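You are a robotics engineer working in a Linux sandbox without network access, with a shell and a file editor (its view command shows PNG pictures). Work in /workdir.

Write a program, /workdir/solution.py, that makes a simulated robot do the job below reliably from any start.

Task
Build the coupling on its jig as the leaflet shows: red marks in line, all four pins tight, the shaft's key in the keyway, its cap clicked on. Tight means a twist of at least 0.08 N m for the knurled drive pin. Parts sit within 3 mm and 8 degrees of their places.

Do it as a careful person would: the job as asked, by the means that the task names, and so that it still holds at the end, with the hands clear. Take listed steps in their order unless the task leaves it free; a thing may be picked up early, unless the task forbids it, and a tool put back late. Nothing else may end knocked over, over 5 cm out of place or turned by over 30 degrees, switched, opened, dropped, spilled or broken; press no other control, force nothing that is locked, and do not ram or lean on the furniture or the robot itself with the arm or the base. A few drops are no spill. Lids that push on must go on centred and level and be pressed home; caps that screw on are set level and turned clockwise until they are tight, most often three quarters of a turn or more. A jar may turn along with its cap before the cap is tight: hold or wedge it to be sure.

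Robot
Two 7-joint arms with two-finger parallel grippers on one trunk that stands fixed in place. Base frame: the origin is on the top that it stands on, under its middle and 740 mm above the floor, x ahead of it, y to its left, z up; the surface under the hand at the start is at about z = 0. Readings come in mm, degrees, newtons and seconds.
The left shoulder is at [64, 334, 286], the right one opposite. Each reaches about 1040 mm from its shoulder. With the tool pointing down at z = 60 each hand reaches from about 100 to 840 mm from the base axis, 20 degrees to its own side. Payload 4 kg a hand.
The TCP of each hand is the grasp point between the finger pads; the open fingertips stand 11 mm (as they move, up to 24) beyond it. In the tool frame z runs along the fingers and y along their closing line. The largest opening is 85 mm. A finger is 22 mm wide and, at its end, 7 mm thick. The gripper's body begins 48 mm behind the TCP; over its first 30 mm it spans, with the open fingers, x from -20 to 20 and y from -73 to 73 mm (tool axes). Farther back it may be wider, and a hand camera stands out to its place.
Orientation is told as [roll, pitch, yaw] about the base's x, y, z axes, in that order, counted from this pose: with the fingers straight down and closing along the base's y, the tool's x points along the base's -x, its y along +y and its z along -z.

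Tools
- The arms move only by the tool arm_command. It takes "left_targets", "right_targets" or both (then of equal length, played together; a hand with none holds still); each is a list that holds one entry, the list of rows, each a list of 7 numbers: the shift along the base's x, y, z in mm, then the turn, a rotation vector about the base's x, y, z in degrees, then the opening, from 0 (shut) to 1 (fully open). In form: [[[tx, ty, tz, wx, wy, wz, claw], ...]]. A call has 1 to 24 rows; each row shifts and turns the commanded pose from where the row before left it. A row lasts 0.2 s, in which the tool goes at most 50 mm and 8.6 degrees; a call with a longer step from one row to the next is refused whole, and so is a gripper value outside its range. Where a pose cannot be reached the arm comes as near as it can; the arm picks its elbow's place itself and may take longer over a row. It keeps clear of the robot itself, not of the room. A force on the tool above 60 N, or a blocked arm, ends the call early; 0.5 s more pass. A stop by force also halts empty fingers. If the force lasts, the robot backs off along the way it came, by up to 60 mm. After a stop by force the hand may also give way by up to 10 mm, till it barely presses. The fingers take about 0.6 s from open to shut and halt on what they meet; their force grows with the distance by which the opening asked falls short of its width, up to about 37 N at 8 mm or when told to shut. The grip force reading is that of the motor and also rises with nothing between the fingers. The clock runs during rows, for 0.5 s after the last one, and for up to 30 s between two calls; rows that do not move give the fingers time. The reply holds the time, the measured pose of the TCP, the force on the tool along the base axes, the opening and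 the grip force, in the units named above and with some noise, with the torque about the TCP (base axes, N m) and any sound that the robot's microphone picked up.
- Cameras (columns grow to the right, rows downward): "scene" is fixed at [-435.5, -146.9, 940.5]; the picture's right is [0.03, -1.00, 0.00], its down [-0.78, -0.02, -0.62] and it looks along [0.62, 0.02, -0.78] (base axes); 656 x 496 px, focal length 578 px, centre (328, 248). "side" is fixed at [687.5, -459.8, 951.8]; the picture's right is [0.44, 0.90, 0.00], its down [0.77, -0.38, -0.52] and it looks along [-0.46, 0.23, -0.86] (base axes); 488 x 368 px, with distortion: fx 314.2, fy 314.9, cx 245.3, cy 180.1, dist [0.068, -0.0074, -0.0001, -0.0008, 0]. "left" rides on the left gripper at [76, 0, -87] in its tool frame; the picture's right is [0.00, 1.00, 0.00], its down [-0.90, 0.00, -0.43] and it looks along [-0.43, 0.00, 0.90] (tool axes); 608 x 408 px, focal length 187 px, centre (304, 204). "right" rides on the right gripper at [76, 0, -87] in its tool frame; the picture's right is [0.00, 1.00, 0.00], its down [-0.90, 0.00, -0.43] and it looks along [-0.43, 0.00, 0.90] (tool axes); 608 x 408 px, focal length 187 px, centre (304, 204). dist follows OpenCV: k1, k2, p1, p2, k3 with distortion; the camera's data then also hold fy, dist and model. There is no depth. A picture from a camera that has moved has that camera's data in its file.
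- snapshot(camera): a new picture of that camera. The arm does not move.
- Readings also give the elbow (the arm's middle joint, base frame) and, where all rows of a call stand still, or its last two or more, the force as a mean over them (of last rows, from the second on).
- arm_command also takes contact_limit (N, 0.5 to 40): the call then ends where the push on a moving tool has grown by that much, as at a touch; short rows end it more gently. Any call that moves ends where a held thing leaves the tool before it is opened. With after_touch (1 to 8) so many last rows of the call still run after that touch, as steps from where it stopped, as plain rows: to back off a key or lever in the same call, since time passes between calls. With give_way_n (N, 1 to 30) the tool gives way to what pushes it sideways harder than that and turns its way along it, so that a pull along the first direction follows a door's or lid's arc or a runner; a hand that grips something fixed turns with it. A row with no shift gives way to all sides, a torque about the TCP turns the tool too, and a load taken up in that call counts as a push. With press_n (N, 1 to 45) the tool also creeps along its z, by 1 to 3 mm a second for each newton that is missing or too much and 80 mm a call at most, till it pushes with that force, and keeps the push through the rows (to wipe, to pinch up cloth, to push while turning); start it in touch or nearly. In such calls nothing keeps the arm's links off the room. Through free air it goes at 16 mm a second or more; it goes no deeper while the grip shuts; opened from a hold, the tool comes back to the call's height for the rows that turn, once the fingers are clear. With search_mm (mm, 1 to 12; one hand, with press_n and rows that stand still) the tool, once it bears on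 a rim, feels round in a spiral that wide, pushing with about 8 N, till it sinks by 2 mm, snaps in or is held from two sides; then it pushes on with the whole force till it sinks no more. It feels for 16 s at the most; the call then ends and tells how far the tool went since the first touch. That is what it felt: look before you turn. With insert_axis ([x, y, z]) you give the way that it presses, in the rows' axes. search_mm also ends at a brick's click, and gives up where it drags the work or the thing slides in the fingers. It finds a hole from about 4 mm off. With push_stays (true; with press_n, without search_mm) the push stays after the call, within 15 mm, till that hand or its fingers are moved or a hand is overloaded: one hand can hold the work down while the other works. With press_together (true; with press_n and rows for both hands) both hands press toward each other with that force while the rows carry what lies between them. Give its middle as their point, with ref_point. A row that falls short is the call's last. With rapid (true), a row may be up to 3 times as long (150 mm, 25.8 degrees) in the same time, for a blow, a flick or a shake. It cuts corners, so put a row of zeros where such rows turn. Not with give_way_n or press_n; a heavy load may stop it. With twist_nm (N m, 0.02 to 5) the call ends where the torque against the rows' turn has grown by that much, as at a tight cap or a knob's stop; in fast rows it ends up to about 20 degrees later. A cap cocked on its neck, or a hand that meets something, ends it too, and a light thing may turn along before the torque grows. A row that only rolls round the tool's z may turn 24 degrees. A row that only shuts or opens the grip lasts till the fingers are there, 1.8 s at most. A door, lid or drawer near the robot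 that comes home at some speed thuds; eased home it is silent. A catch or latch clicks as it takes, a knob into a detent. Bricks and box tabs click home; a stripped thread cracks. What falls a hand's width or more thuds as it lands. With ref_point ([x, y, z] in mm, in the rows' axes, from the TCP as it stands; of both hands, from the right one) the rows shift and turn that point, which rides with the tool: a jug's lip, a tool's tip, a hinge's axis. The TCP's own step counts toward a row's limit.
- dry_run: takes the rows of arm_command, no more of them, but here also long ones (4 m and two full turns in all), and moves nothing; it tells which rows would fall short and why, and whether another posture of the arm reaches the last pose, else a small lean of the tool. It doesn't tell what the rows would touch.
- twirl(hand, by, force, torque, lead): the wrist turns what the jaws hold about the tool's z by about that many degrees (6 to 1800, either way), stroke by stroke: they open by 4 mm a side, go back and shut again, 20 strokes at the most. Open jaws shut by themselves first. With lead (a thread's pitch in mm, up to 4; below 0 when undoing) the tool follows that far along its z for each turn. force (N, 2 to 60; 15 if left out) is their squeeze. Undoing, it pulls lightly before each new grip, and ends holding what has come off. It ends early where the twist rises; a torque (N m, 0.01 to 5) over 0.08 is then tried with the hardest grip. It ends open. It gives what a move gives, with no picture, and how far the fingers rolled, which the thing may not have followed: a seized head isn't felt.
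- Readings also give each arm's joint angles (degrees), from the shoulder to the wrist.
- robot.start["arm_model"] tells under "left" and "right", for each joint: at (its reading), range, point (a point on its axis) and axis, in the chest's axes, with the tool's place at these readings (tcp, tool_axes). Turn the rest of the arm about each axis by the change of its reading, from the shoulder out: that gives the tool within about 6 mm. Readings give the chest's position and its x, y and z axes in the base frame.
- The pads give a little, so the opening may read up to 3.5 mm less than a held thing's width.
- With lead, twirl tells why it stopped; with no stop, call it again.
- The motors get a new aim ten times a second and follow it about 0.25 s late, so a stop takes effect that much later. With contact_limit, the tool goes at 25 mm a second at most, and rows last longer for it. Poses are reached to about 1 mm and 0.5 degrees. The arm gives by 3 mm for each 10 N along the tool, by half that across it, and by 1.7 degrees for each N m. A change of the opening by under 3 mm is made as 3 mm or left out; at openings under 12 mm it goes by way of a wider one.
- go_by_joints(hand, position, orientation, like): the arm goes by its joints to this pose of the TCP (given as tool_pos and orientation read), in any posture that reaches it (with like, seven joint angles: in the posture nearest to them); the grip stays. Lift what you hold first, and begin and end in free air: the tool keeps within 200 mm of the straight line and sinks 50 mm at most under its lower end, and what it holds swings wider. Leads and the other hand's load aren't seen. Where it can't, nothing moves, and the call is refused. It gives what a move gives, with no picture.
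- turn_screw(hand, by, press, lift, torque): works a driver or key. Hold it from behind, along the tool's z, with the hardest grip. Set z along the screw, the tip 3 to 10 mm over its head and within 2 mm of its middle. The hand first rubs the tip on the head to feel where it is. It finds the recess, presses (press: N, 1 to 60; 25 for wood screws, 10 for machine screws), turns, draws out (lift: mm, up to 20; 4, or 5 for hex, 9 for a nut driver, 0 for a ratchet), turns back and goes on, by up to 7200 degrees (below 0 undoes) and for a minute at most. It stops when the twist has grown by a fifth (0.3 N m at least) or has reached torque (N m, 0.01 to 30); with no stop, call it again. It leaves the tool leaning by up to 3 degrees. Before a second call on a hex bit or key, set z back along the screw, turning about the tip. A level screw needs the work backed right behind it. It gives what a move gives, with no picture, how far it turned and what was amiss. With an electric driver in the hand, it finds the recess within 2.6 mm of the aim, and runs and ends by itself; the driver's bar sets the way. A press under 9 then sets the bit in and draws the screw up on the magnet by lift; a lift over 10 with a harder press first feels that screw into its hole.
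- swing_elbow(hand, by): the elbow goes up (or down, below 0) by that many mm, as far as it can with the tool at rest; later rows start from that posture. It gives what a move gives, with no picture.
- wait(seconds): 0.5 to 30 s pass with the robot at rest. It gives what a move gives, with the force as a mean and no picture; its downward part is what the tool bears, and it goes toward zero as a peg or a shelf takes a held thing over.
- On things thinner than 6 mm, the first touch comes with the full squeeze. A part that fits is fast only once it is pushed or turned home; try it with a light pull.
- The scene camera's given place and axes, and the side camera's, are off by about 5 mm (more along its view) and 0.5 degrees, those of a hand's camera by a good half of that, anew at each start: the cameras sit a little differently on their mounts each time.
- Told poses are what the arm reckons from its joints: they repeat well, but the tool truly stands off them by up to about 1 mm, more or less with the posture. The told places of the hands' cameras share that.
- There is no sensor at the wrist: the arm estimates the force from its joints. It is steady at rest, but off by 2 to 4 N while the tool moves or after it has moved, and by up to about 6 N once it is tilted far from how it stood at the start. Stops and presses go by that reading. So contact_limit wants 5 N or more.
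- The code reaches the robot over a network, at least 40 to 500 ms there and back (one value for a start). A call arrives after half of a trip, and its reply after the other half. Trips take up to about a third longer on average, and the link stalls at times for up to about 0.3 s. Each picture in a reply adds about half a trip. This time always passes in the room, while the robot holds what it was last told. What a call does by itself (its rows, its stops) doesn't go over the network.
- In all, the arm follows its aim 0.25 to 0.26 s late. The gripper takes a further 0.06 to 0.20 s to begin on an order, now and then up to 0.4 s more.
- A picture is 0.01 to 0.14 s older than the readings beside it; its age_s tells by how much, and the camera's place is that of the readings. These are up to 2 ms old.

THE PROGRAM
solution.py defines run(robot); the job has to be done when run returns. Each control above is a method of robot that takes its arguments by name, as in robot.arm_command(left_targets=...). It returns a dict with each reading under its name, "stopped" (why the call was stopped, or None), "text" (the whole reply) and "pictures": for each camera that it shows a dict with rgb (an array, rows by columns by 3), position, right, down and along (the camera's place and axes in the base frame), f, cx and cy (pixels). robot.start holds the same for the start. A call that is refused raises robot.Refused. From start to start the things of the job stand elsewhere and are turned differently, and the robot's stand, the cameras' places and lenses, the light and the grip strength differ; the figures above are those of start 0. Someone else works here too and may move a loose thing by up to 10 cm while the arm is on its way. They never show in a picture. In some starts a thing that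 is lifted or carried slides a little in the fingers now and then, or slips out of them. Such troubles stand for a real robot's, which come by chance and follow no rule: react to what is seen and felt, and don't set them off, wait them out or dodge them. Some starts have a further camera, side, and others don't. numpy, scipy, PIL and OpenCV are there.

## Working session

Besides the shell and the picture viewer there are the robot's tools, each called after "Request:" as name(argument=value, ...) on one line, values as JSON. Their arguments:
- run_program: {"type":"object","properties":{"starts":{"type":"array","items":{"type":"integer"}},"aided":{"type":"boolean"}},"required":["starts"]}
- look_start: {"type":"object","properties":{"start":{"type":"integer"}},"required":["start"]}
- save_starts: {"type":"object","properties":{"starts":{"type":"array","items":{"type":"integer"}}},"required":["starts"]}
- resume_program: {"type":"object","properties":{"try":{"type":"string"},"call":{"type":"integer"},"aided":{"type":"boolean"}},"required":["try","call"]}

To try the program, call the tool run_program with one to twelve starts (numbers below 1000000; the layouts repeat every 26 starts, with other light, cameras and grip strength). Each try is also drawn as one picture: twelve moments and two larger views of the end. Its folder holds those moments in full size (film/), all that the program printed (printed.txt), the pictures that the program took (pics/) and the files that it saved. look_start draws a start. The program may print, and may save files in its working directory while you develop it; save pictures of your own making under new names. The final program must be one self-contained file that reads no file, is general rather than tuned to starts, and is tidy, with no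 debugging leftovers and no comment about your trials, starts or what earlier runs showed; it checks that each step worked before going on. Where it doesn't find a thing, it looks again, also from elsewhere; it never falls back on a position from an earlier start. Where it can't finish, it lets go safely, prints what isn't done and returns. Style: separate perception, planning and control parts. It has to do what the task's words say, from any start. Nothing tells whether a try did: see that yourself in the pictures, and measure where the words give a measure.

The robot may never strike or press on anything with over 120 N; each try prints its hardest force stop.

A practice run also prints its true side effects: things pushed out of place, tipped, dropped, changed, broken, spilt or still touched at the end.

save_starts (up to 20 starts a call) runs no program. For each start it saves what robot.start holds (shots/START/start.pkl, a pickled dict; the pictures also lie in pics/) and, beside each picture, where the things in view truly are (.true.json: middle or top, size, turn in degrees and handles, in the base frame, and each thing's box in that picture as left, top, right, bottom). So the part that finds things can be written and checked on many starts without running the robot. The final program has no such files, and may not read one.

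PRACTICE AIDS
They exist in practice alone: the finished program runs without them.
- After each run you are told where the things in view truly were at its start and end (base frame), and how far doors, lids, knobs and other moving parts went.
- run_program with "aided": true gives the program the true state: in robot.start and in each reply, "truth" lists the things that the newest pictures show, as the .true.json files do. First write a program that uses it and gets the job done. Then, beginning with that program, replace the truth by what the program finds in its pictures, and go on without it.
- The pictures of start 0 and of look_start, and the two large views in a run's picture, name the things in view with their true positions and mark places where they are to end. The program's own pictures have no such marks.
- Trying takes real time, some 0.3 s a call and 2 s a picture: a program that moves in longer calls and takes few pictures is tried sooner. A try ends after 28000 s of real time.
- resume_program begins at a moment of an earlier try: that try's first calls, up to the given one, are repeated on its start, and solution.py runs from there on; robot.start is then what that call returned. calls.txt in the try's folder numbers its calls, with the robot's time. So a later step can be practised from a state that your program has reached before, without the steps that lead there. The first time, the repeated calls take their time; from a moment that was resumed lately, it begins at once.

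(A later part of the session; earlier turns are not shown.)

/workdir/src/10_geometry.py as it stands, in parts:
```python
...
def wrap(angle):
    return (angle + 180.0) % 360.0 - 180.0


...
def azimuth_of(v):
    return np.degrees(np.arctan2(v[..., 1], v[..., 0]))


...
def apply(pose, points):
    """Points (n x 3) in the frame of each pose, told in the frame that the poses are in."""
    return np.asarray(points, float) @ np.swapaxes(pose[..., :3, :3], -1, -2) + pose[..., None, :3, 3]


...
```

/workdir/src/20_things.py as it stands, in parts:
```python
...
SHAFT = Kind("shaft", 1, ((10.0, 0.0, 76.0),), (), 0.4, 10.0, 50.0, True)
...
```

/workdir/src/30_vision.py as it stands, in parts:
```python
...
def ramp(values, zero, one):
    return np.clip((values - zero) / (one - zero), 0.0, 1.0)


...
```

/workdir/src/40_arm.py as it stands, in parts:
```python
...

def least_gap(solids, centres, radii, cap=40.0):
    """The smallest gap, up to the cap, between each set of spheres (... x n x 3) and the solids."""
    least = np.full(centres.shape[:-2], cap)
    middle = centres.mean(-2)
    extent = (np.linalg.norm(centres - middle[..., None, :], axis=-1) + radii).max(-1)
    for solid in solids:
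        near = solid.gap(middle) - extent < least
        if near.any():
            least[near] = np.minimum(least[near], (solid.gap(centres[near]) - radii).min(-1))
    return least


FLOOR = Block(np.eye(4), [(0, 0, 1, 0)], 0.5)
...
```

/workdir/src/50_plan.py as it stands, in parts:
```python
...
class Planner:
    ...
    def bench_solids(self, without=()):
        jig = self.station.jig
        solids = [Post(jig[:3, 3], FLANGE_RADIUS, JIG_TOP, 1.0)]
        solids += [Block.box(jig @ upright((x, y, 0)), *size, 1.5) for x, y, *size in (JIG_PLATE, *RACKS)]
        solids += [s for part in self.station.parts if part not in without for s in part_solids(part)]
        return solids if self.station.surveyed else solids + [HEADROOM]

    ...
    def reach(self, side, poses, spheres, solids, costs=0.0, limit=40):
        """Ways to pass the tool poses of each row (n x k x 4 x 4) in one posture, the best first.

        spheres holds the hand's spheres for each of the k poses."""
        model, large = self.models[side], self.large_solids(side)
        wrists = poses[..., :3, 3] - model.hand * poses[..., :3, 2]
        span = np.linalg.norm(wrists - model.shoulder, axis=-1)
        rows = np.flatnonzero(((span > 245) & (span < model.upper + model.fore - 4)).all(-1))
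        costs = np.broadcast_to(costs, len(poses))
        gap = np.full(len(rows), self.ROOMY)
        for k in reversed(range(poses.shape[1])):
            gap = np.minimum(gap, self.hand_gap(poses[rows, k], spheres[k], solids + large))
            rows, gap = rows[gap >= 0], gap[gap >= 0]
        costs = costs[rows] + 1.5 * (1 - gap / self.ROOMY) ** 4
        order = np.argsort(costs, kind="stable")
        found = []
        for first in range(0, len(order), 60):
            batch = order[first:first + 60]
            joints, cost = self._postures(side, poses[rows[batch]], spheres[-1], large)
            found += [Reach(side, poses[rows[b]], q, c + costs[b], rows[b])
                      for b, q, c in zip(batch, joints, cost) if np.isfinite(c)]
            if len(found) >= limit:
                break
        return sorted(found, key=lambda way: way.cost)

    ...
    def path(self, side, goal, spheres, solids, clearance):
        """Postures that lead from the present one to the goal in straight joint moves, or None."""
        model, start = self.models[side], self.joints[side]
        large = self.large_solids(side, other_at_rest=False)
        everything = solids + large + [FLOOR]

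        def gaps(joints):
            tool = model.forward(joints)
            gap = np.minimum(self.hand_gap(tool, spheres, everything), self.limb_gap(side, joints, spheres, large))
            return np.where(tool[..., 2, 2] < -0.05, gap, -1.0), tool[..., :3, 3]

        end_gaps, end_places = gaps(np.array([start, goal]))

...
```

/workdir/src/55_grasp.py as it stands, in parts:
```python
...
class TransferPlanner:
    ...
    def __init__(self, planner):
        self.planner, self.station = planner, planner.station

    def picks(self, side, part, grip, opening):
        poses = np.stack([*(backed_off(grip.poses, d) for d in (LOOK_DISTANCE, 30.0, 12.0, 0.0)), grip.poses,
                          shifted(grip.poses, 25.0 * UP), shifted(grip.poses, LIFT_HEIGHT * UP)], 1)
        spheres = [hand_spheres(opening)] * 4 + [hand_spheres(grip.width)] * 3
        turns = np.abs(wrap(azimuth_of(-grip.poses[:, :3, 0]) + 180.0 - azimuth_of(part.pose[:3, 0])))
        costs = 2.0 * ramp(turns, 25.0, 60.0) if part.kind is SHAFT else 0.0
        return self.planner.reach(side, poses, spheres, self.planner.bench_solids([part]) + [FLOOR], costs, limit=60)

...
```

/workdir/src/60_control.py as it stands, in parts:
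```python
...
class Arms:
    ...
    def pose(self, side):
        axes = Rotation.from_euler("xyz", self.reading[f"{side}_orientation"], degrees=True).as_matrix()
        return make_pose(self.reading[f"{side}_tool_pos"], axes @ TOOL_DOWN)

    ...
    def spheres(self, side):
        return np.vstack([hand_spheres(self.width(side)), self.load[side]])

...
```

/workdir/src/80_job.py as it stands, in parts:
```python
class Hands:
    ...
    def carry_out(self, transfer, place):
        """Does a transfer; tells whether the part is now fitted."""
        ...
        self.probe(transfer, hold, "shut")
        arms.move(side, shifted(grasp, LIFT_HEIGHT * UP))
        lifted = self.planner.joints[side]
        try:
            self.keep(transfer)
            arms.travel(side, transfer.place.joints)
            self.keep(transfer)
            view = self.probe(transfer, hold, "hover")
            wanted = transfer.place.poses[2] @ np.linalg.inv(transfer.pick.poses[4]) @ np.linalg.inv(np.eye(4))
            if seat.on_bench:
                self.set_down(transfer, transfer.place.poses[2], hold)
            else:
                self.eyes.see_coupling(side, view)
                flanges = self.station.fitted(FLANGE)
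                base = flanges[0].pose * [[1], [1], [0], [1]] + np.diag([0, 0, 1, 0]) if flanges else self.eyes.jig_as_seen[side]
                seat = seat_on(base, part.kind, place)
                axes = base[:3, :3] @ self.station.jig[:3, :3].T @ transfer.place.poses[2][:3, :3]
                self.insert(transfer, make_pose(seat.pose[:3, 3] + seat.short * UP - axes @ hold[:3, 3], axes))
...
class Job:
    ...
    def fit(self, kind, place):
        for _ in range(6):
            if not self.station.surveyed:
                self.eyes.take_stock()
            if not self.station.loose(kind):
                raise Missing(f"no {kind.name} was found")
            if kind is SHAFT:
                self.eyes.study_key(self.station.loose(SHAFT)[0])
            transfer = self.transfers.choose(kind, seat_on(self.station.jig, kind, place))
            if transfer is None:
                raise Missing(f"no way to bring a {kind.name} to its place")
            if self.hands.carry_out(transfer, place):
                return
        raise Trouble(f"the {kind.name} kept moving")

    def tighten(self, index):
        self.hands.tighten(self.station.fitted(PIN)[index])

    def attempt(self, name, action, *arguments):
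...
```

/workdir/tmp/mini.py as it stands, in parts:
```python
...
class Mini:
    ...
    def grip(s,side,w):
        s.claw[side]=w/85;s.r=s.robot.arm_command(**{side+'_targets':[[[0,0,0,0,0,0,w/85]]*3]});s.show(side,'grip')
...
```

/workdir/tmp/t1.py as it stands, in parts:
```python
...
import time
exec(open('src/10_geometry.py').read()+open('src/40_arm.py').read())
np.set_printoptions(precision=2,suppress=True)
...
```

View /workdir/tmp/a.png

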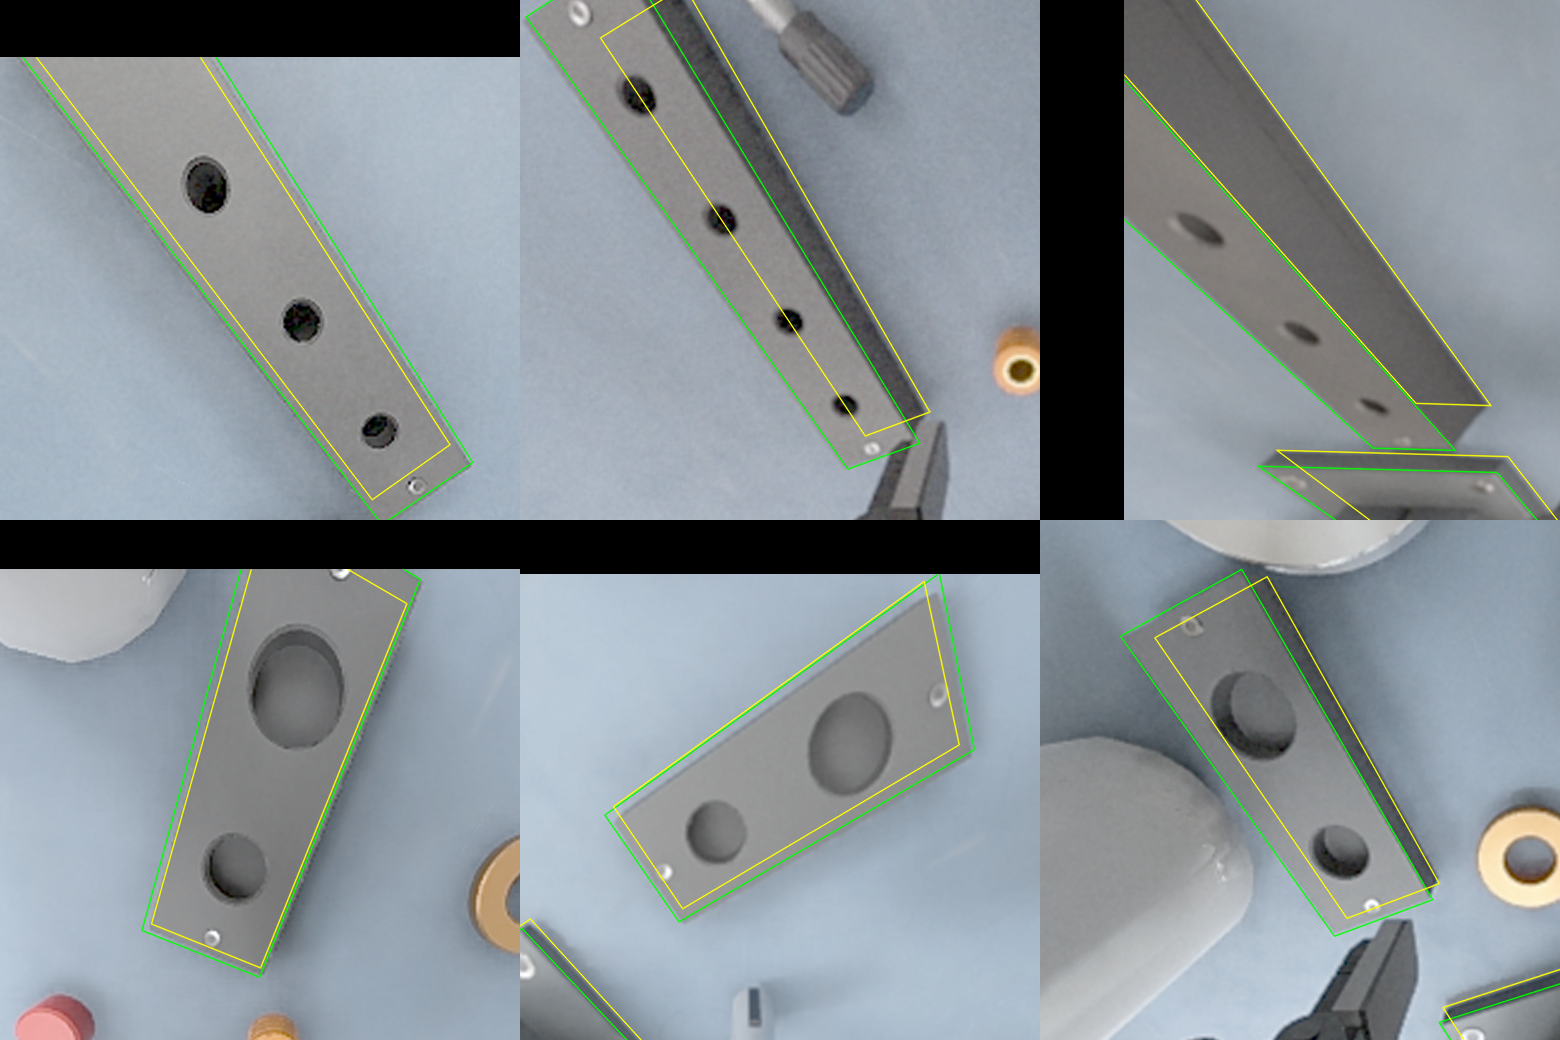

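```bash
cd /workdir && python3 - <<'EOF'
s=open('src/40_arm.py').read()
a=s.index('def least_gap');b=s.index('FLOOR =')
s=s[:a]+'''def each_gap(solids, centres, radii, cap):
    """For each solid its smallest gap, up to the cap, to each set of spheres (... x n x 3)."""
    gaps = np.full((len(solids), *centres.shape[:-2]), float(cap))
    middle = centres.mean(-2)
    extent = (np.linalg.norm(centres - middle[..., None, :], axis=-1) + radii).max(-1)
    for gap, solid in zip(gaps, solids):
        near = solid.gap(middle) - extent < cap
        if near.any():
            gap[near] = np.minimum(cap, (solid.gap(centres[near]) - radii).min(-1))
    return gaps


def least_gap(solids, centres, radii, cap=40.0):
    return each_gap(solids, centres, radii, cap).min(0, initial=cap)


'''+s[b:]
open('src/40_arm.py','w').write(s)
s=open('src/50_plan.py').read()
old=s[s.index("        gap = np.full(len(rows), self.ROOMY)"):s.index("        order = np.argsort(costs, kind")]
s=s.replace(old,'''        gaps = np.full((len(solids + large) + 1, len(rows)), self.ROOMY)
        for k in reversed(range(poses.shape[1])):
            centres = apply(poses[rows, k], spheres[k][:, :3])
            gaps = np.minimum(gaps, each_gap([FLOOR, *solids, *large], centres, spheres[k][:, 3], self.ROOMY))
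            rows, gaps = rows[gaps.min(0) >= 0], gaps[:, gaps.min(0) >= 0]
        costs = costs[rows] + (1 - gaps[1:] / self.ROOMY).__pow__(4).sum(0) + 2.0 * ramp(gaps[1:].min(0), 2.0, 0.0)
'''.replace("(1 - gaps[1:] / self.ROOMY).__pow__(4).sum(0) + 2.0 * ramp(gaps[1:].min(0), 2.0, 0.0)","((1 - gaps[1:] / self.ROOMY) ** 4 + ramp(gaps[1:], 3.0, 0.0)).sum(0)"))
open('src/50_plan.py','w').write(s)
s=open('src/55_grasp.py').read()
s=s.replace(" + [FLOOR]","")
s=s.replace('''        self.planner, self.station = planner, planner.station

    def picks''','''        self.planner, self.station = planner, planner.station
        self.failed_grasps = []

    def picks''')
old=s[s.index("        turns = np.abs(wrap(azimuth_of(-grip"):s.index("        return self.planner.reach(side, poses, spheres, self.planner.bench_solids([part]), costs")]
s=s.replace(old,'''        key_aside = np.abs(wrap(azimuth_of(grip.poses[:, :3, 0]) - azimuth_of(part.pose[:3, 0])))
        costs = 2.0 * ramp(key_aside, 15.0, 60.0) * (part.kind is SHAFT)
        for failed in self.failed_grasps:
            alike = np.abs((grip.poses[:, :3, :3] * failed[:3, :3]).sum(1)).min(-1) > 0.9
            costs += 4.0 * alike * (np.linalg.norm(grip.poses[:, :3, 3] - failed[:3, 3], axis=-1) < 8.0)
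''')
open('src/55_grasp.py','w').write(s)
s=open('src/80_job.py').read()
s=s.replace('''            wanted = transfer.place.poses[2] @ np.linalg.inv(transfer.pick.poses[4]) @ np.linalg.inv(np.eye(4))
''','')
s=s.replace('''            if self.hands.carry_out(transfer, place):
                return
''','''            try:
                if self.hands.carry_out(transfer, place):
                    return
            except Trouble:
                self.transfers.failed_grasps.append(transfer.pick.poses[3])
                raise
''')
open('src/80_job.py','w').write(s)
EOF
for s in 0 1 3; do grep -E "twirl|STEP tighten" runs/017_start$s/log.txt | sed -E 's/\{[^}]*\}//; s/the twist at the wrist rose to the torque asked for/TORQUE/' | cut -c1-170 | head -$((s==0?24:12)); done; grep -B3 -A3 "snap" runs/017_start0/log.txt | cut -c1-200;  python3 tmp/t8.py 2 7; ./build.sh tmp/dbg.py
```

```text
STEP tighten pin 1 after call 348
   355 886.2 tighten twirl l  [261.3, -234.9, 129.1] [2.6, 0.0, -0.5] 26.0 ['fingers rolled: 360.0', 'strokes: 3']
   357 918.6 tighten twirl l  [262.0, -234.6, 128.5] [1.1, -1.6, -1.8] 26.0 ['fingers rolled: 360.0', 'strokes: 3']
   359 958.4 tighten twirl l  [262.2, -234.7, 128.5] [2.1, -0.3, -1.2] 26.0 ['fingers rolled: 322.0', 'strokes: 4', 'stopped: TORQUE']
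   361 971.2 tighten twirl l  [260.0, -234.3, 129.5] [1.6, -0.8, -2.1] 26.0 ['fingers rolled: 2.0', 'strokes: 2', 'stopped: TORQUE']
STEP tighten pin 2 after call 362
   367 1015.7 tighten twirl l  [305.4, -191.2, 128.5] [1.2, -0.8, -0.2] 26.0 ['fingers rolled: 360.0', 'strokes: 4']
   369 1048.8 tighten twirl l  [305.5, -191.0, 128.1] [2.1, -1.3, -0.9] 26.0 ['fingers rolled: 360.0', 'strokes: 4']
   371 1088.6 tighten twirl l  [306.0, -191.4, 127.0] [0.7, 0.7, -1.8] 26.0 ['fingers rolled: 341.0', 'strokes: 5', 'stopped: TORQUE']
   373 1101.5 tighten twirl l  [305.8, -191.4, 129.4] [0.8, -1.0, -2.9] 26.0 ['fingers rolled: 2.0', 'strokes: 2', 'stopped: TORQUE']
STEP tighten pin 3 after call 374
   379 1133.3 tighten twirl l  [262.1, -145.6, 127.9] [2.2, -0.9, -1.4] 26.0 ['fingers rolled: 360.0', 'strokes: 3']
   381 1165.6 tighten twirl l  [261.4, -146.4, 128.4] [2.0, 0.1, -0.9] 26.0 ['fingers rolled: 360.0', 'strokes: 3']
   383 1205.8 tighten twirl l  [262.0, -146.7, 128.3] [1.0, -1.5, -2.3] 26.0 ['fingers rolled: 323.0', 'strokes: 4', 'stopped: TORQUE']
   385 1218.9 tighten twirl l  [262.7, -146.9, 129.4] [0.0, -1.2, -2.3] 26.8 ['fingers rolled: 2.0', 'strokes: 2', 'stopped: TORQUE']
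STEP tighten pin 4 after call 386
   391 1254.6 tighten twirl l  [218.5, -190.7, 128.0] [-0.4, -0.3, -1.4] 26.0 ['fingers rolled: 360.0', 'strokes: 3']
   393 1286.7 tighten twirl l  [218.1, -189.7, 128.4] [1.4, -0.8, -1.6] 26.0 ['fingers rolled: 360.0', 'strokes: 3']
   395 1327.1 tighten twirl l  [218.2, -190.3, 127.8] [1.5, -0.4, -0.4] 26.0 ['fingers rolled: 322.0', 'strokes: 4', 'stopped: TORQUE']
   397 1340.0 tighten twirl l  [217.4, -191.3, 129.4] [0.1, -1.2, -2.7] 26.0 ['fingers rolled: 2.0', 'strokes: 2', 'stopped: TORQUE']
STEP tighten pin 1 after call 320
   326 801.2 tighten twirl l  [168.9, 49.3, 127.8] [-2.0, 1.2, 1.7] 26.4 ['fingers rolled: 360.0', 'strokes: 3']
   328 834.0 tighten twirl l  [168.8, 49.6, 128.6] [-0.8, 1.7, 0.7] 26.4 ['fingers rolled: 360.0', 'strokes: 3']
   330 866.9 tighten twirl l  [168.6, 49.1, 128.2] [-0.1, 3.1, 1.8] 26.4 ['fingers rolled: 360.0', 'strokes: 3']
   332 879.8 tighten twirl l  [168.1, 49.6, 129.2] [-0.7, 1.5, 0.1] 27.2 ['fingers rolled: 3.0', 'strokes: 2', 'stopped: TORQUE']
STEP tighten pin 2 after call 333
   339 919.2 tighten twirl l  [230.6, 48.9, 128.4] [-1.6, 1.6, 1.5] 26.4 ['fingers rolled: 360.0', 'strokes: 3']
   341 951.3 tighten twirl l  [230.8, 47.5, 127.6] [-0.4, 4.8, 2.3] 26.4 ['fingers rolled: 360.0', 'strokes: 3']
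   343 983.4 tighten twirl l  [231.6, 48.9, 128.0] [-0.4, 2.3, 0.6] 26.4 ['fingers rolled: 360.0', 'strokes: 3']
   345 996.1 tighten twirl l  [230.6, 48.9, 128.4] [-1.3, 1.4, 1.1] 27.2 ['fingers rolled: 2.0', 'strokes: 2', 'stopped: TORQUE']
STEP tighten pin 3 after call 346
   354 1043.1 tighten twirl r  [230.2, 110.1, 128.9] [0.6, 0.0, 0.7] 26.4 ['fingers rolled: 360.0', 'strokes: 3']
STEP tighten pin 1 after call 362
   369 894.0 tighten twirl l  [331.8, -305.4, 129.4] [1.2, -1.6, -2.1] 25.8 ['fingers rolled: 360.0', 'strokes: 4']
   371 926.8 tighten twirl l  [332.7, -305.3, 127.9] [0.4, -1.0, -1.7] 25.8 ['fingers rolled: 360.0', 'strokes: 4']
   373 966.6 tighten twirl l  [332.3, -306.4, 127.6] [-2.1, -2.7, -2.8] 25.8 ['fingers rolled: 350.0', 'strokes: 5', 'stopped: TORQUE']
   375 979.1 tighten twirl l  [331.9, -306.1, 128.5] [0.6, -0.4, -0.5] 25.8 ['fingers rolled: 2.0', 'strokes: 2', 'stopped: TORQUE']
STEP tighten pin 2 after call 376
   381 1018.8 tighten twirl l  [376.5, -261.6, 127.3] [-0.7, -1.0, -0.8] 25.8 ['fingers rolled: 360.0', 'strokes: 4']
   383 1051.8 tighten twirl l  [376.9, -261.1, 128.0] [-3.2, -1.4, -1.8] 25.8 ['fingers rolled: 360.0', 'strokes: 4']
   385 1091.5 tighten twirl l  [376.3, -260.9, 128.0] [-0.3, -2.6, -0.5] 25.8 ['fingers rolled: 350.0', 'strokes: 5', 'stopped: TORQUE']
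   387 1103.7 tighten twirl l  [376.6, -262.2, 129.2] [-2.1, -2.3, -1.8] 25.8 ['fingers rolled: 2.0', 'strokes: 2', 'stopped: TORQUE']
STEP tighten pin 3 after call 388
   393 1134.4 tighten twirl l  [332.7, -217.5, 128.5] [-0.4, -1.1, -1.7] 25.8 ['fingers rolled: 360.0', 'strokes: 3']
   433 1412.4 move arm_c l {'contact_limit': 7.0} [261.8, -191.1, 188.5] [1.3, -2.2, -0.2] 25.2 
   434 1415.5 move arm_c l {'contact_limit': 6.0} [261.7, -190.9, 169.7] [0.9, -1.3, 0.4] 25.2 
   435 1417.8 move arm_c l {'contact_limit': 32.0} [262.0, -191.6, 168.0] [0.8, -1.0, 5.1] 25.2 
   436 1420.4 move arm_c l {'contact_limit': 32.0} [261.6, -191.8, 167.0] [0.2, 0.8, 12.3] 25.2 ['heard: snap']
   437 1421.7 move arm_c l  [261.6, -191.6, 167.0] [0.4, -1.1, 10.6] 25.2 
   438 1423.5 set_opening arm_c l  [261.6, -191.5, 167.0] [1.4, -1.6, -0.1] 34.0 
   439 1425.2 move arm_c l  [261.4, -189.0, 210.7] [1.9, -1.9, -1.1] 34.0 
2 24s spi:STAGE-r-24,w20+20(4.3) pin:STAGE-r0,w60+20(5.7)
7 60s spi:STAGE-l-24,w20+20(6.6) pin:STAGE-r45,w12+20(4.4) pin:STAGE-r0,w60+20(3.3) pin:FAIL[ 169. -277.][81. 57.] h-104
```

```bash
cd /workdir && ls && wc -l src/*.py && cat build.sh res.sh && cat tmp/dbg.py
```

```text
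build.sh
pics
res.sh
runs
shots
solution.py
src
start0
tmp
util.py
   91 src/10_geometry.py
  118 src/20_things.py
  196 src/30_vision.py
  128 src/35_edges.py
  115 src/36_parts.py
  188 src/40_arm.py
  264 src/50_plan.py
  172 src/55_grasp.py
  116 src/60_control.py
  126 src/70_look.py
  237 src/80_job.py
 1751 total
#!/bin/bash
# usage: build.sh [extra files...]
cd /workdir; cat src/[0-8]*.py "$@" > solution.py
#!/bin/sh
# res.sh TRY CALL: debug build that resumes from that try's saved state
python3 -c "
import base64;print('RESUME=($2,%r)'%base64.b64encode(open('/workdir/runs/$1/state_$2.pkl','rb').read()).decode())" > /workdir/tmp/resume.py
/workdir/build.sh tmp/dbg.py tmp/resume.py

import pickle, time, traceback, copy, sys
np.set_printoptions(precision=1,suppress=True,linewidth=200)
LOG=open('log.txt','w')
def log(*a): print(*a,file=LOG,flush=True)
def note(*a): print(*a);log(*a)
_call=Arms.call;NC=[0];TRUTH=[[]];KEEP=[]
def _logged(self,control,**a):
    side=a.get('hand') or ('left' if 'left_targets' in a else 'right')
    opt={k:v for k,v in a.items() if k not in('left_targets','right_targets','hand','position','orientation','like')}
    try: r=_call(self,control,**a)
    except self.robot.Refused as e: log('  REFUSED',control,e);raise
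    NC[0]+=1;extra=[l[:90] for l in r['text'].split('\n') if l and not l.startswith(('left','right','time_s','chest'))]
    log('  ',NC[0],r['time_s'],sys._getframe(2).f_code.co_name,control[:5],side[0],opt or '',*[r[side+'_'+k] for k in('tool_pos','wrist_force','grip_width')],extra or '')
    return r
Arms.call=_logged
def _look(self,camera):
    r=self.robot.snapshot(camera=camera);NC[0]+=1;TRUTH[0]=r.get('truth',[])
    v=self.view_of(camera,r['pictures'][camera]);v.n=NC[0];log('  ',NC[0],'look',camera,sys._getframe(1).f_code.co_name)
    st=self.planner.station
    KEEP.append(dict(n=NC[0],by=sys._getframe(1).f_code.co_name,cam=camera,pic={k:(cv2.imencode('.png',np.ascontiguousarray(x[...,:3]))[1].tobytes() if k=='rgb' else x) for k,x in r['pictures'][camera].items()},fix=self.camera_fix.get(camera),tool=self.pose(camera) if camera in SIDES else None,truth=TRUTH[0],
      sph=self.planner.robot_spheres({s:self.spheres(s) for s in SIDES}).astype(np.float32),jig=st.jig,leaflet=st.leaflet,wall=st.wall,parts=[(p.kind.name,p.pose,p.fitted) for p in st.parts]))
    return v
Arms.look=_look
TN={'bush':'bush','spigot':'spigot','spacer':'spacer','flange':'flange','pin':'drive pin','shaft':'keyed shaft','cap':'cap'}
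def true_near(kind,p):
    T=[t for t in TRUTH[0] if TN[kind.name] in t['name'] and 'box' not in t['name']]
    return min(T,key=lambda t:np.linalg.norm(t['centre']-p)) if T else None
def _probe(self,transfer,hold,tag):
    side=transfer.pick.side;v=self.arms.look(side);T=self.arms.pose(side);p=Part(transfer.part.kind,T@hold);t=true_near(p.kind,p.middle)
    KEEP[-1].update(tag=tag,kind=p.kind.name,hold=hold,width=transfer.width)
    if t: log('     in hand',tag,'true-believed',T[:3,:3].T@(t['centre']-p.middle),'tilt',t['tilt'],round(np.degrees(np.arccos(np.clip(p.pose[2,2],-1,1)))),'yaw',round(wrap(t['yaw']-90-azimuth_of(p.pose[:3,0]))) if p.kind.keyed else '')
    return v
Hands.probe=_probe
_co=Hands.carry_out
def _carry(self,t,*a):
    lean=lambda T:round(np.degrees(np.arctan2(T[2,0],-T[2,2])))
    log('TRANSFER',t.part.kind.name,t.part.middle,t.pick.side,'stage' if t.seat.on_bench else '',lean(t.pick.poses[0]),lean(t.place.poses[0]),t.width,t.opening,round(t.cost,1),t.pick.joints,t.place.joints)
    return _co(self,t,*a)
Hands.carry_out=_carry
_att=Job.attempt
def _attempt(self,name,*a):
    log('STEP',name,'after call',NC[0]);st=self.station
    pickle.dump(dict(left=len(self.steps),station=(st.jig,st.leaflet,st.wall,[(p.kind.name,p.pose,p.fitted) for p in st.parts],st.surveyed),fix=self.arms.camera_fix,seen=self.eyes.jig_as_seen,rest=self.planner.rest,resting=self.arms.resting,opening=self.arms.opening,
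       start={k:({c:{'position':p['position']} for c,p in v.items()} if k=='pictures' else v) for k,v in self.start.items() if k!='truth'}),open('state_%d.pkl'%NC[0],'wb'))
    return _att(self,name,*a)
Job.attempt=_attempt
_print=print
def print(*a,**k):
    _print(*a,**k)
    if 'file' not in k: _print('>>',*a,file=LOG,flush=True)
def note(*a): print(*a)
RESUME=None
def run(robot):
    try:
        if RESUME:
            import base64
            S=pickle.loads(base64.b64decode(RESUME[1]));now=robot.start;robot.start=S['start'];job=Job(robot);robot.start=now;st=job.station;NC[0]=RESUME[0]
            st.jig,st.leaflet,st.wall,P,st.surveyed=S['station'];st.parts=[Part([k for k in KINDS if k.name==n][0],p,f) for n,p,f in P]
            job.arms.camera_fix,job.eyes.jig_as_seen,job.planner.rest,job.arms.resting,job.arms.opening=S['fix'],S['seen'],S['rest'],S['resting'],S['opening']
            job.steps=job.steps[-S['left']:];job.start=S['start'];job.arms.call('wait',seconds=0.5)
        else: job=Job(robot);job.start=dict(robot.start)
        job.run()
    except Exception: print(traceback.format_exc())
    pickle.dump(KEEP,open('keep.pkl','wb'))
```

```bash
cd /workdir && cat src/10_*.py src/20_*.py src/30_*.py
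```

```text
import itertools
from dataclasses import dataclass, field

import cv2
import numpy as np
from scipy.optimize import least_squares
from scipy.spatial.transform import Rotation

# ======================================================================================
# Geometry helpers (mm and degrees; a pose is a 4 x 4 matrix)
# ======================================================================================

UP = np.array([0.0, 0.0, 1.0])
TOOL_DOWN = np.diag([-1.0, 1.0, -1.0])
SIDES = ("left", "right")


def other_side(side):
    return SIDES[side == SIDES[0]]


def unit(v):
    v = np.asarray(v, float)
    return v / np.maximum(np.linalg.norm(v, axis=-1, keepdims=True), 1e-9)


def wrap(angle):
    return (angle + 180.0) % 360.0 - 180.0


def direction(azimuth):
    a = np.radians(azimuth)
    return np.stack([np.cos(a), np.sin(a), np.zeros_like(a)], -1)


def azimuth_of(v):
    return np.degrees(np.arctan2(v[..., 1], v[..., 0]))


def spin(axis, angle):
    """Rotation matrices about the coordinate axis with that index."""
    a = np.radians(np.asarray(angle, float))
    i, j = (axis + 1) % 3, (axis + 2) % 3
    m = np.zeros(a.shape + (3, 3))
    m[..., axis, axis] = 1.0
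    m[..., i, i] = m[..., j, j] = np.cos(a)
    m[..., j, i] = np.sin(a)
    m[..., i, j] = -np.sin(a)
    return m


def make_pose(position=(0, 0, 0), axes=np.eye(3)):
    position = np.asarray(position, float)
    pose = np.zeros(np.broadcast_shapes(position.shape[:-1], axes.shape[:-2]) + (4, 4))
    pose[..., :3, :3], pose[..., :3, 3], pose[..., 3, 3] = axes, position, 1.0
    return pose


def upright(position, yaw=0.0):
    return make_pose(position, spin(2, yaw))


def tool_pose(position, heading, lean=0.0):
    """Jaws level, the hand camera toward the heading, the fingers leaning that way too."""
    return make_pose(position, spin(2, np.asarray(heading) + 180.0) @ spin(1, lean) @ TOOL_DOWN)


def shifted(pose, shift):
    return make_pose(pose[..., :3, 3] + shift, pose[..., :3, :3])


def backed_off(pose, distance):
    return shifted(pose, -distance * pose[..., :3, 2])


def apply(pose, points):
    """Points (n x 3) in the frame of each pose, told in the frame that the poses are in."""
    return np.asarray(points, float) @ np.swapaxes(pose[..., :3, :3], -1, -2) + pose[..., None, :3, 3]


def turn_between(start, end):
    return Rotation.from_matrix(end[:3, :3] @ start[:3, :3].T).as_rotvec(degrees=True)


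def circle(radius, z=0.0, count=24, centre=(0.0, 0.0)):
    return radius * direction(np.arange(count) * 360.0 / count) + [centre[0], centre[1], z]


def grid(*axes):
    return np.stack(np.meshgrid(*axes, indexing="ij"), -1).reshape(-1, len(axes)).astype(float)


# ======================================================================================
# The work station and the parts
# ======================================================================================

# The jig's frame: origin on the bench under the fixed flange, x toward its red mark.
JIG_TOP = 62.3
FLANGE_RADIUS = 60.0
FLANGE_PLATE = 12.0
HUB_RADIUS = 20.5
HOLES = 44.0 * direction(np.array([45.0, 135.0, 225.0, 315.0]))
JIG_PLATE = (0.0, 0.0, 124.0, 156.0, 10.0)  # middle x and y, then the size along x, y and z
RACKS = ((55.0, 210.0, 36.0, 176.0, 26.0), (55.0, -200.0, 46.0, 120.0, 14.0))
LEAFLET = (420.0, 193.0, 265.0)  # its frame has x toward the reader

STOCK_DEPTH, STOCK_HEIGHT = 240.0, 135.0  # the strip along the back wall, where boxes stand


@dataclass(frozen=True)
class Kind:
    """A turned part. Its frame has z along its axis from the end that goes in first, x toward its key or mark."""
    name: str
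    count: int
    profile: tuple  # cylinders as (radius, from z, to z)
    mouths: tuple = ()  # the rims of its holes as (radius, z, x, y)
    bevel: float = 0.0  # how much smaller its rims look
    grip_radius: float = 0.0
    grip_from: float = 0.0  # how far down the fingertips reach when it is taken from above
    keyed: bool = False

    @property
    def length(self):
        return self.profile[-1][2]

    @property
    def radius(self):
        return max(radius for radius, _, _ in self.profile)


def bolt_circle(radius, z):
    return tuple((radius, z, x, y) for x, y, _ in HOLES)


JIG = Kind("jig", 1, ((FLANGE_RADIUS, JIG_TOP - 0.5, JIG_TOP),), (*bolt_circle(11.6, JIG_TOP), (10.4, JIG_TOP, 0, 0)))
BUSH = Kind("bush", 4, ((11.0, 0.0, 24.0),), ((5.35, 24.0, 0, 0),), 0.2, 11.0, 14.0)
SPIGOT = Kind("spigot", 1, ((10.0, 0.0, 34.0),), (), 0.4, 10.0, 19.0)
SPACER = Kind("spacer", 1, ((21.0, 0.0, 10.0),), ((10.5, 10.0, 0, 0),), 0.4, 21.0, 2.0)
FLANGE = Kind("flange", 1, ((FLANGE_RADIUS, 0.0, FLANGE_PLATE), (HUB_RADIUS, FLANGE_PLATE, 30.0)),
              (*bolt_circle(6.3, FLANGE_PLATE), (10.1, 30.0, 0, 0)), 0.0, HUB_RADIUS, 15.0, True)
PIN = Kind("pin", 4, ((5.0, 0.0, 24.0), (6.0, 24.0, 36.0), (8.5, 36.0, 60.0)), (), 0.3, 8.5, 46.0)
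SHAFT = Kind("shaft", 1, ((10.0, 0.0, 76.0),), (), 0.4, 10.0, 50.0, True)
CAP = Kind("cap", 1, ((12.5, 0.0, 18.0),), (), 0.1, 12.5, 4.0)
KINDS = (FLANGE, SPACER, CAP, BUSH, PIN, SHAFT, SPIGOT)


@dataclass(eq=False)
class Part:
    kind: Kind
    pose: np.ndarray
    fitted: bool = False

    @property
    def middle(self):
        return self.point(self.kind.length / 2)

    @property
    def lying(self):
        return abs(self.pose[2, 2]) < 0.7

    def point(self, along):
        return self.pose[:3, 3] + along * self.pose[:3, 2]


@dataclass
class Station:
    """What is known of the bench."""
    jig: np.ndarray = None
    leaflet: np.ndarray = None
    wall: float = None
    parts: list = field(default_factory=list)
    surveyed: bool = False  # whether the loose parts are where they are listed

    def loose(self, kind=None):
        return [part for part in self.parts if not part.fitted and kind in (None, part.kind)]

    def fitted(self, kind=None):
        return [part for part in self.parts if part.fitted and kind in (None, part.kind)]

    def leaflet_corners(self, margin):
        width, depth, height = LEAFLET
        corners = np.vstack([grid([-depth / 2, depth / 2 + margin], [-1, 1], [0]),
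                             grid([-depth / 2, margin - depth / 2], [-1, 1], [height + margin])])
        return apply(self.leaflet, corners * [1, width / 2 + margin, 1])


def lying_pose(foot, heading, rise=0.0):
    """A part on its side whose axis points to the heading, rising by that angle; its x points up."""
    return make_pose(foot, spin(2, np.asarray(heading) + 180.0) @ spin(1, rise - 90.0))



@dataclass(frozen=True)
class Seat:
    """Where a part is to go."""
    pose: np.ndarray
    entry: float = 0.0  # how far above that pose it meets the mouth of its hole
    short: float = 0.0  # how far above that pose the hand lets go of it
    on_bench: bool = False


# For each kind: the height of its foot over the fixed flange's top, then the seat's entry and short.
SEATS = {BUSH: (-16.0, 16.0, 4.0), SPIGOT: (-16.0, 16.0, 0.0), SPACER: (0.0, 18.0, 0.0), FLANGE: (10.0, 8.0, 0.0),
         PIN: (-12.3, 34.3, 5.0), SHAFT: (18.0, 22.0, 0.0), CAP: (78.7, 15.3, 1.2)}


def seat_on(jig, kind, place=(0.0, 0.0, 0.0)):
    height, entry, short = SEATS[kind]
    return Seat(jig @ upright(place + (JIG_TOP + height) * UP), entry, short)

# ======================================================================================
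# Perception
# ======================================================================================

def ramp(values, zero, one):
    return np.clip((values - zero) / (one - zero), 0.0, 1.0)


def sample(image, pixels):
    pixels = np.asarray(pixels, np.float32)
    return cv2.remap(image, pixels[..., 0], pixels[..., 1], cv2.INTER_LINEAR, borderMode=cv2.BORDER_CONSTANT)


class View:
    """One picture with its camera, what the robot hides of it, and its colours by class."""

    def __init__(self, name, picture, robot_spheres):
        self.name = name
        self.told = make_pose(picture["position"], unit([picture[k] for k in ("right", "down", "along")]).T)
        self.pose = self.told
        self.lens = np.array([[picture["f"], 0, picture["cx"] - 0.5],
                              [0, picture.get("fy", picture["f"]), picture["cy"] - 0.5], [0, 0, 1]])
        rgb = np.ascontiguousarray(picture["rgb"][..., :3])
        if "dist" in picture:
            rgb = cv2.undistort(rgb, self.lens, np.array(picture["dist"], float))
        self.rgb = cv2.GaussianBlur(rgb.astype(np.float32), (0, 0), 0.6)
        self.size = rgb.shape[1::-1]
        self.visible = np.ones(rgb.shape[:2], np.float32)
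        self.hide_spheres(robot_spheres)
        self.colours = self._classify()

    def project(self, points, pose=None):
        pose = self.pose if pose is None else pose
        local = (points - pose[:3, 3]) @ pose[:3, :3] @ self.lens.T
        return local[..., :2] / np.maximum(local[..., 2:], 1.0)

    def rays(self, stride):
        columns, rows = np.meshgrid(*[np.arange(0, n, stride) + (stride - 1) / 2 for n in self.size])
        pixels = np.stack([columns, rows, np.ones_like(rows)], -1)
        return unit(pixels @ np.linalg.inv(self.lens).T @ self.pose[:3, :3].T).astype(np.float32)

    def hide_spheres(self, spheres):
        toward = spheres[:, :3] - self.pose[:3, 3]
        distance = np.linalg.norm(toward, axis=1)
        radius = spheres[:, 3] + 2.0 + 0.008 * distance
        outside = distance > radius + 20.0
        edge = np.sqrt(1.0 - (radius[outside] / distance[outside]) ** 2)
        hidden = (self.rays(4) @ unit(toward[outside]).T.astype(np.float32) > edge).any(-1)
        self.visible *= cv2.resize((~hidden).astype(np.float32), self.size) > 0.7

    def hide_hull(self, corners):
        """Marks what a convex body with these corners covers."""
        pairs = np.array(list(itertools.combinations(corners, 2)))
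        points = np.concatenate([pairs[:, 0] + t * (pairs[:, 1] - pairs[:, 0]) for t in np.linspace(0, 1, 9)])
        points = points[(points - self.pose[:3, 3]) @ self.pose[:3, 2] > 20.0]
        if len(points) > 2:
            cv2.fillConvexPoly(self.visible, cv2.convexHull(np.round(self.project(points)).astype(np.int32)), 0.0)

    def _classify(self):
        """Soft colour classes, taken relative to the blue bench so that the light drops out."""
        log = np.log(self.rgb + 6.0)
        blue, light = log[..., 2] - log[..., 0], log.mean(-1)
        likely = (light > np.log(60.0)) & (log[..., 2] - log[..., 1] > 0.06) & (self.visible > 0)
        if likely.sum() < 500:
            likely = self.visible >= 0
        level = np.percentile(blue[likely], 80)
        for _ in range(3):
            level = np.median(blue[likely & (np.abs(blue - level) < 0.07)])
        log = log - np.median(log[likely & (np.abs(blue - level) < 0.07)], axis=0)
        warm, red, light = log[..., 0] - log[..., 2], log[..., 0] - log[..., 1], log.mean(-1)
        bench = ramp(warm, 0.21, 0.11) * ramp(red, -0.22, -0.12) * ramp(light, -1.15, -0.85) * ramp(light, 0.6, 0.4)
        plain = (1.0 - bench) * ramp(warm, 0.85, 0.6)
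        pure_red = ramp(red - 0.62 * warm, -0.03, 0.1)
        return {"bench": bench,
                "shade": ramp(light, 0.0, -1.0),
                "dark": plain * ramp(light, 0.0, -0.35),
                "black": plain * ramp(light, -0.25, -0.6),
                "pale": plain * ramp(light, -0.5, -0.15),
                "orange": ramp(warm, 0.6, 1.0) * (1.0 - pure_red),
                "red": ramp(red, 0.4, 0.7) * pure_red}


class TopView:
    """Several pictures fused into maps of a part of the bench, one for each height and colour."""

    def __init__(self, views, centre, half_size, step):
        self.views, self.step = views, step
        self.count = (2 * np.asarray(half_size, float) / step * np.ones(2)).astype(int) + 1
        self.corner = np.asarray(centre[:2], float) - (self.count - 1) / 2 * step
        self.cells = np.dstack([*np.meshgrid(*[c + step * np.arange(n) for c, n in zip(self.corner, self.count)]),
                                np.zeros(self.count[::-1])])
        self.weights = [view.visible * cv2.resize(np.maximum(-view.rays(8)[..., 2], 0.0) ** 4, view.size)
                        for view in views]
        self.layers = {}

    def layer(self, height, colour):
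        """How much each cell shows that colour ("not ..." turns it round); 0 where nothing sees it."""
        if (height, colour) not in self.layers:
            total, seen = 0.0, 1e-4
            for view, weight in zip(self.views, self.weights):
                shade = view.colours[colour.removeprefix("not ")]
                shade = 1.0 - shade if colour.startswith("not ") else shade
                plane = np.array([[self.step, 0, 0], [0, self.step, 0], [*self.corner, height] - view.pose[:3, 3]])
                both = cv2.warpPerspective(np.dstack([shade * weight, weight]).astype(np.float32),
                                           view.lens @ view.pose[:3, :3].T @ plane.T, tuple(self.count),
                                           flags=cv2.INTER_LINEAR | cv2.WARP_INVERSE_MAP)
                sharpness = (view.lens[0, 0] / max(view.pose[2, 3] - height, 60.0)) ** 2
                total, seen = total + sharpness * both[..., 0], seen + sharpness * both[..., 1]
            self.layers[height, colour] = (total / seen).astype(np.float32)
        return self.layers[height, colour]

    def match(self, pattern, yaws=(0.0,)):
        """Best score and yaw in each cell for a pattern: groups of (points, colour, weight)."""
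        pad = int(max(np.linalg.norm(points[:, :2], axis=1).max() for points, _, _ in pattern) / self.step) + 2
        padded = {(z, colour): np.pad(self.layer(z, colour), pad)
                  for points, colour, _ in pattern for z in set(points[:, 2])}
        columns, rows = self.count
        best, best_yaw = np.zeros((rows, columns), np.float32), np.zeros((rows, columns))
        for yaw in yaws:
            score = np.ones((rows, columns), np.float32)
            for points, colour, weight in pattern:
                offsets = np.round((points @ spin(2, yaw).T)[:, :2] / self.step).astype(int) + pad
                share = sum(padded[z, colour][j:j + rows, i:i + columns] for (i, j), z in zip(offsets, points[:, 2]))
                score *= (share / len(points)) ** weight
            best_yaw[score > best] = yaw
            best = np.maximum(best, score)
        return best, best_yaw

    def peak(self, score, yaw):
        """The best cell of a match, as (score, place, yaw)."""
        smooth = cv2.GaussianBlur(score, (0, 0), 1.0)
        index = np.unravel_index(np.argmax((smooth + score) * (score > 0)), score.shape)
        return float(score[index]), self.cells[index].copy(), float(yaw[index])


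def search(views, pattern, centre, half_size, steps):
    """Coarse to fine search for one turnable thing; steps are (mm, degrees). Gives score and pose."""
    yaw, spread = 0.0, 180.0
    for step, yaw_step in steps:
        top = TopView(views, centre, half_size, step)
        score, centre, yaw = top.peak(*top.match(pattern, yaw + np.arange(-spread, spread, yaw_step)))
        half_size, spread = 3 * step + max(np.abs(p[:, :2]).max() for p, _, _ in pattern), 1.5 * yaw_step
    return score, upright(centre, yaw)


def box_top(box, inset):
    x, y, length, width, height = box
    return grid(x + np.array([-1, 1]) * (length / 2 - inset), y + np.linspace(-1, 1, 6) * (width / 2 - inset), [height])


def box_surroundings(box, distance):
    x, y, length, width, _ = box
    ends = grid([x], y + np.array([-1, 1]) * (width / 2 + distance), [0])
    return np.vstack([ends, grid(x + np.array([-1, 1]) * (length / 2 + distance),
                                 y + np.linspace(-0.5, 0.5, 4) * width, [0])])


def find_jig(views):
    """The fixed flange on its dark plate between the two racks."""
    pattern = [(np.vstack([circle(53, JIG_TOP, 16), circle(23, JIG_TOP, 6)]), "pale", 1.0),
               (circle(72, JIG_TOP, 16), "not pale", 1.0),
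               (box_top(JIG_PLATE, 8), "not bench", 0.5),
               (np.vstack([box_top(rack, 8) for rack in RACKS]), "dark", 1.0),
               (np.vstack([box_surroundings(box, 14) for box in (JIG_PLATE, *RACKS)]), "bench", 1.0)]
    return search(views, pattern, (300, 0), (650, 800), [(8, 4), (2, 1)])


def leaflet_face(across, rise):
    _, depth, height = LEAFLET
    points = grid([0], across, rise)
    points[:, 0] = depth / 2 - points[:, 2] * depth / height
    return points


def find_leaflet(views, jig):
    """The white card that leans back from the jig."""
    half, depth = LEAFLET[0] / 2, LEAFLET[1]
    across = np.linspace(8 - half, half - 8, 9)
    pattern = [(leaflet_face(across, [8]), "pale", 1.0),
               (leaflet_face([8 - half, half - 8], [8, 40, 80, 130]), "pale", 1.0),
               (leaflet_face(across, [130, 250]), "pale", 0.5),
               (grid([depth / 2 + 10], across, [0]), "bench", 1.0),
               (leaflet_face([-10 - half, half + 10], [0, 8, 40]), "bench", 1.0)]
    return search(views, pattern, apply(jig, [(-280, 0, 0)])[0], 560, [(6, 3), (2, 1)])


def find_back_wall(views, jig):
    """How far behind the jig the bench ends."""
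    top = TopView(views, apply(jig, [(-300, 0, 0)])[0], 800, 6)
    behind = -(top.cells - jig[:3, 3]) @ jig[:3, 0]
    beside = np.abs((top.cells - jig[:3, 3]) @ jig[:3, 1])
    cells = behind[(top.layer(0.0, "bench") > 0.4) & (beside < 600) & (behind > 0)]
    counts, edges = np.histogram(cells, np.arange(0, 900, 12))
    return float(edges[np.argmax(counts < 8)])
```

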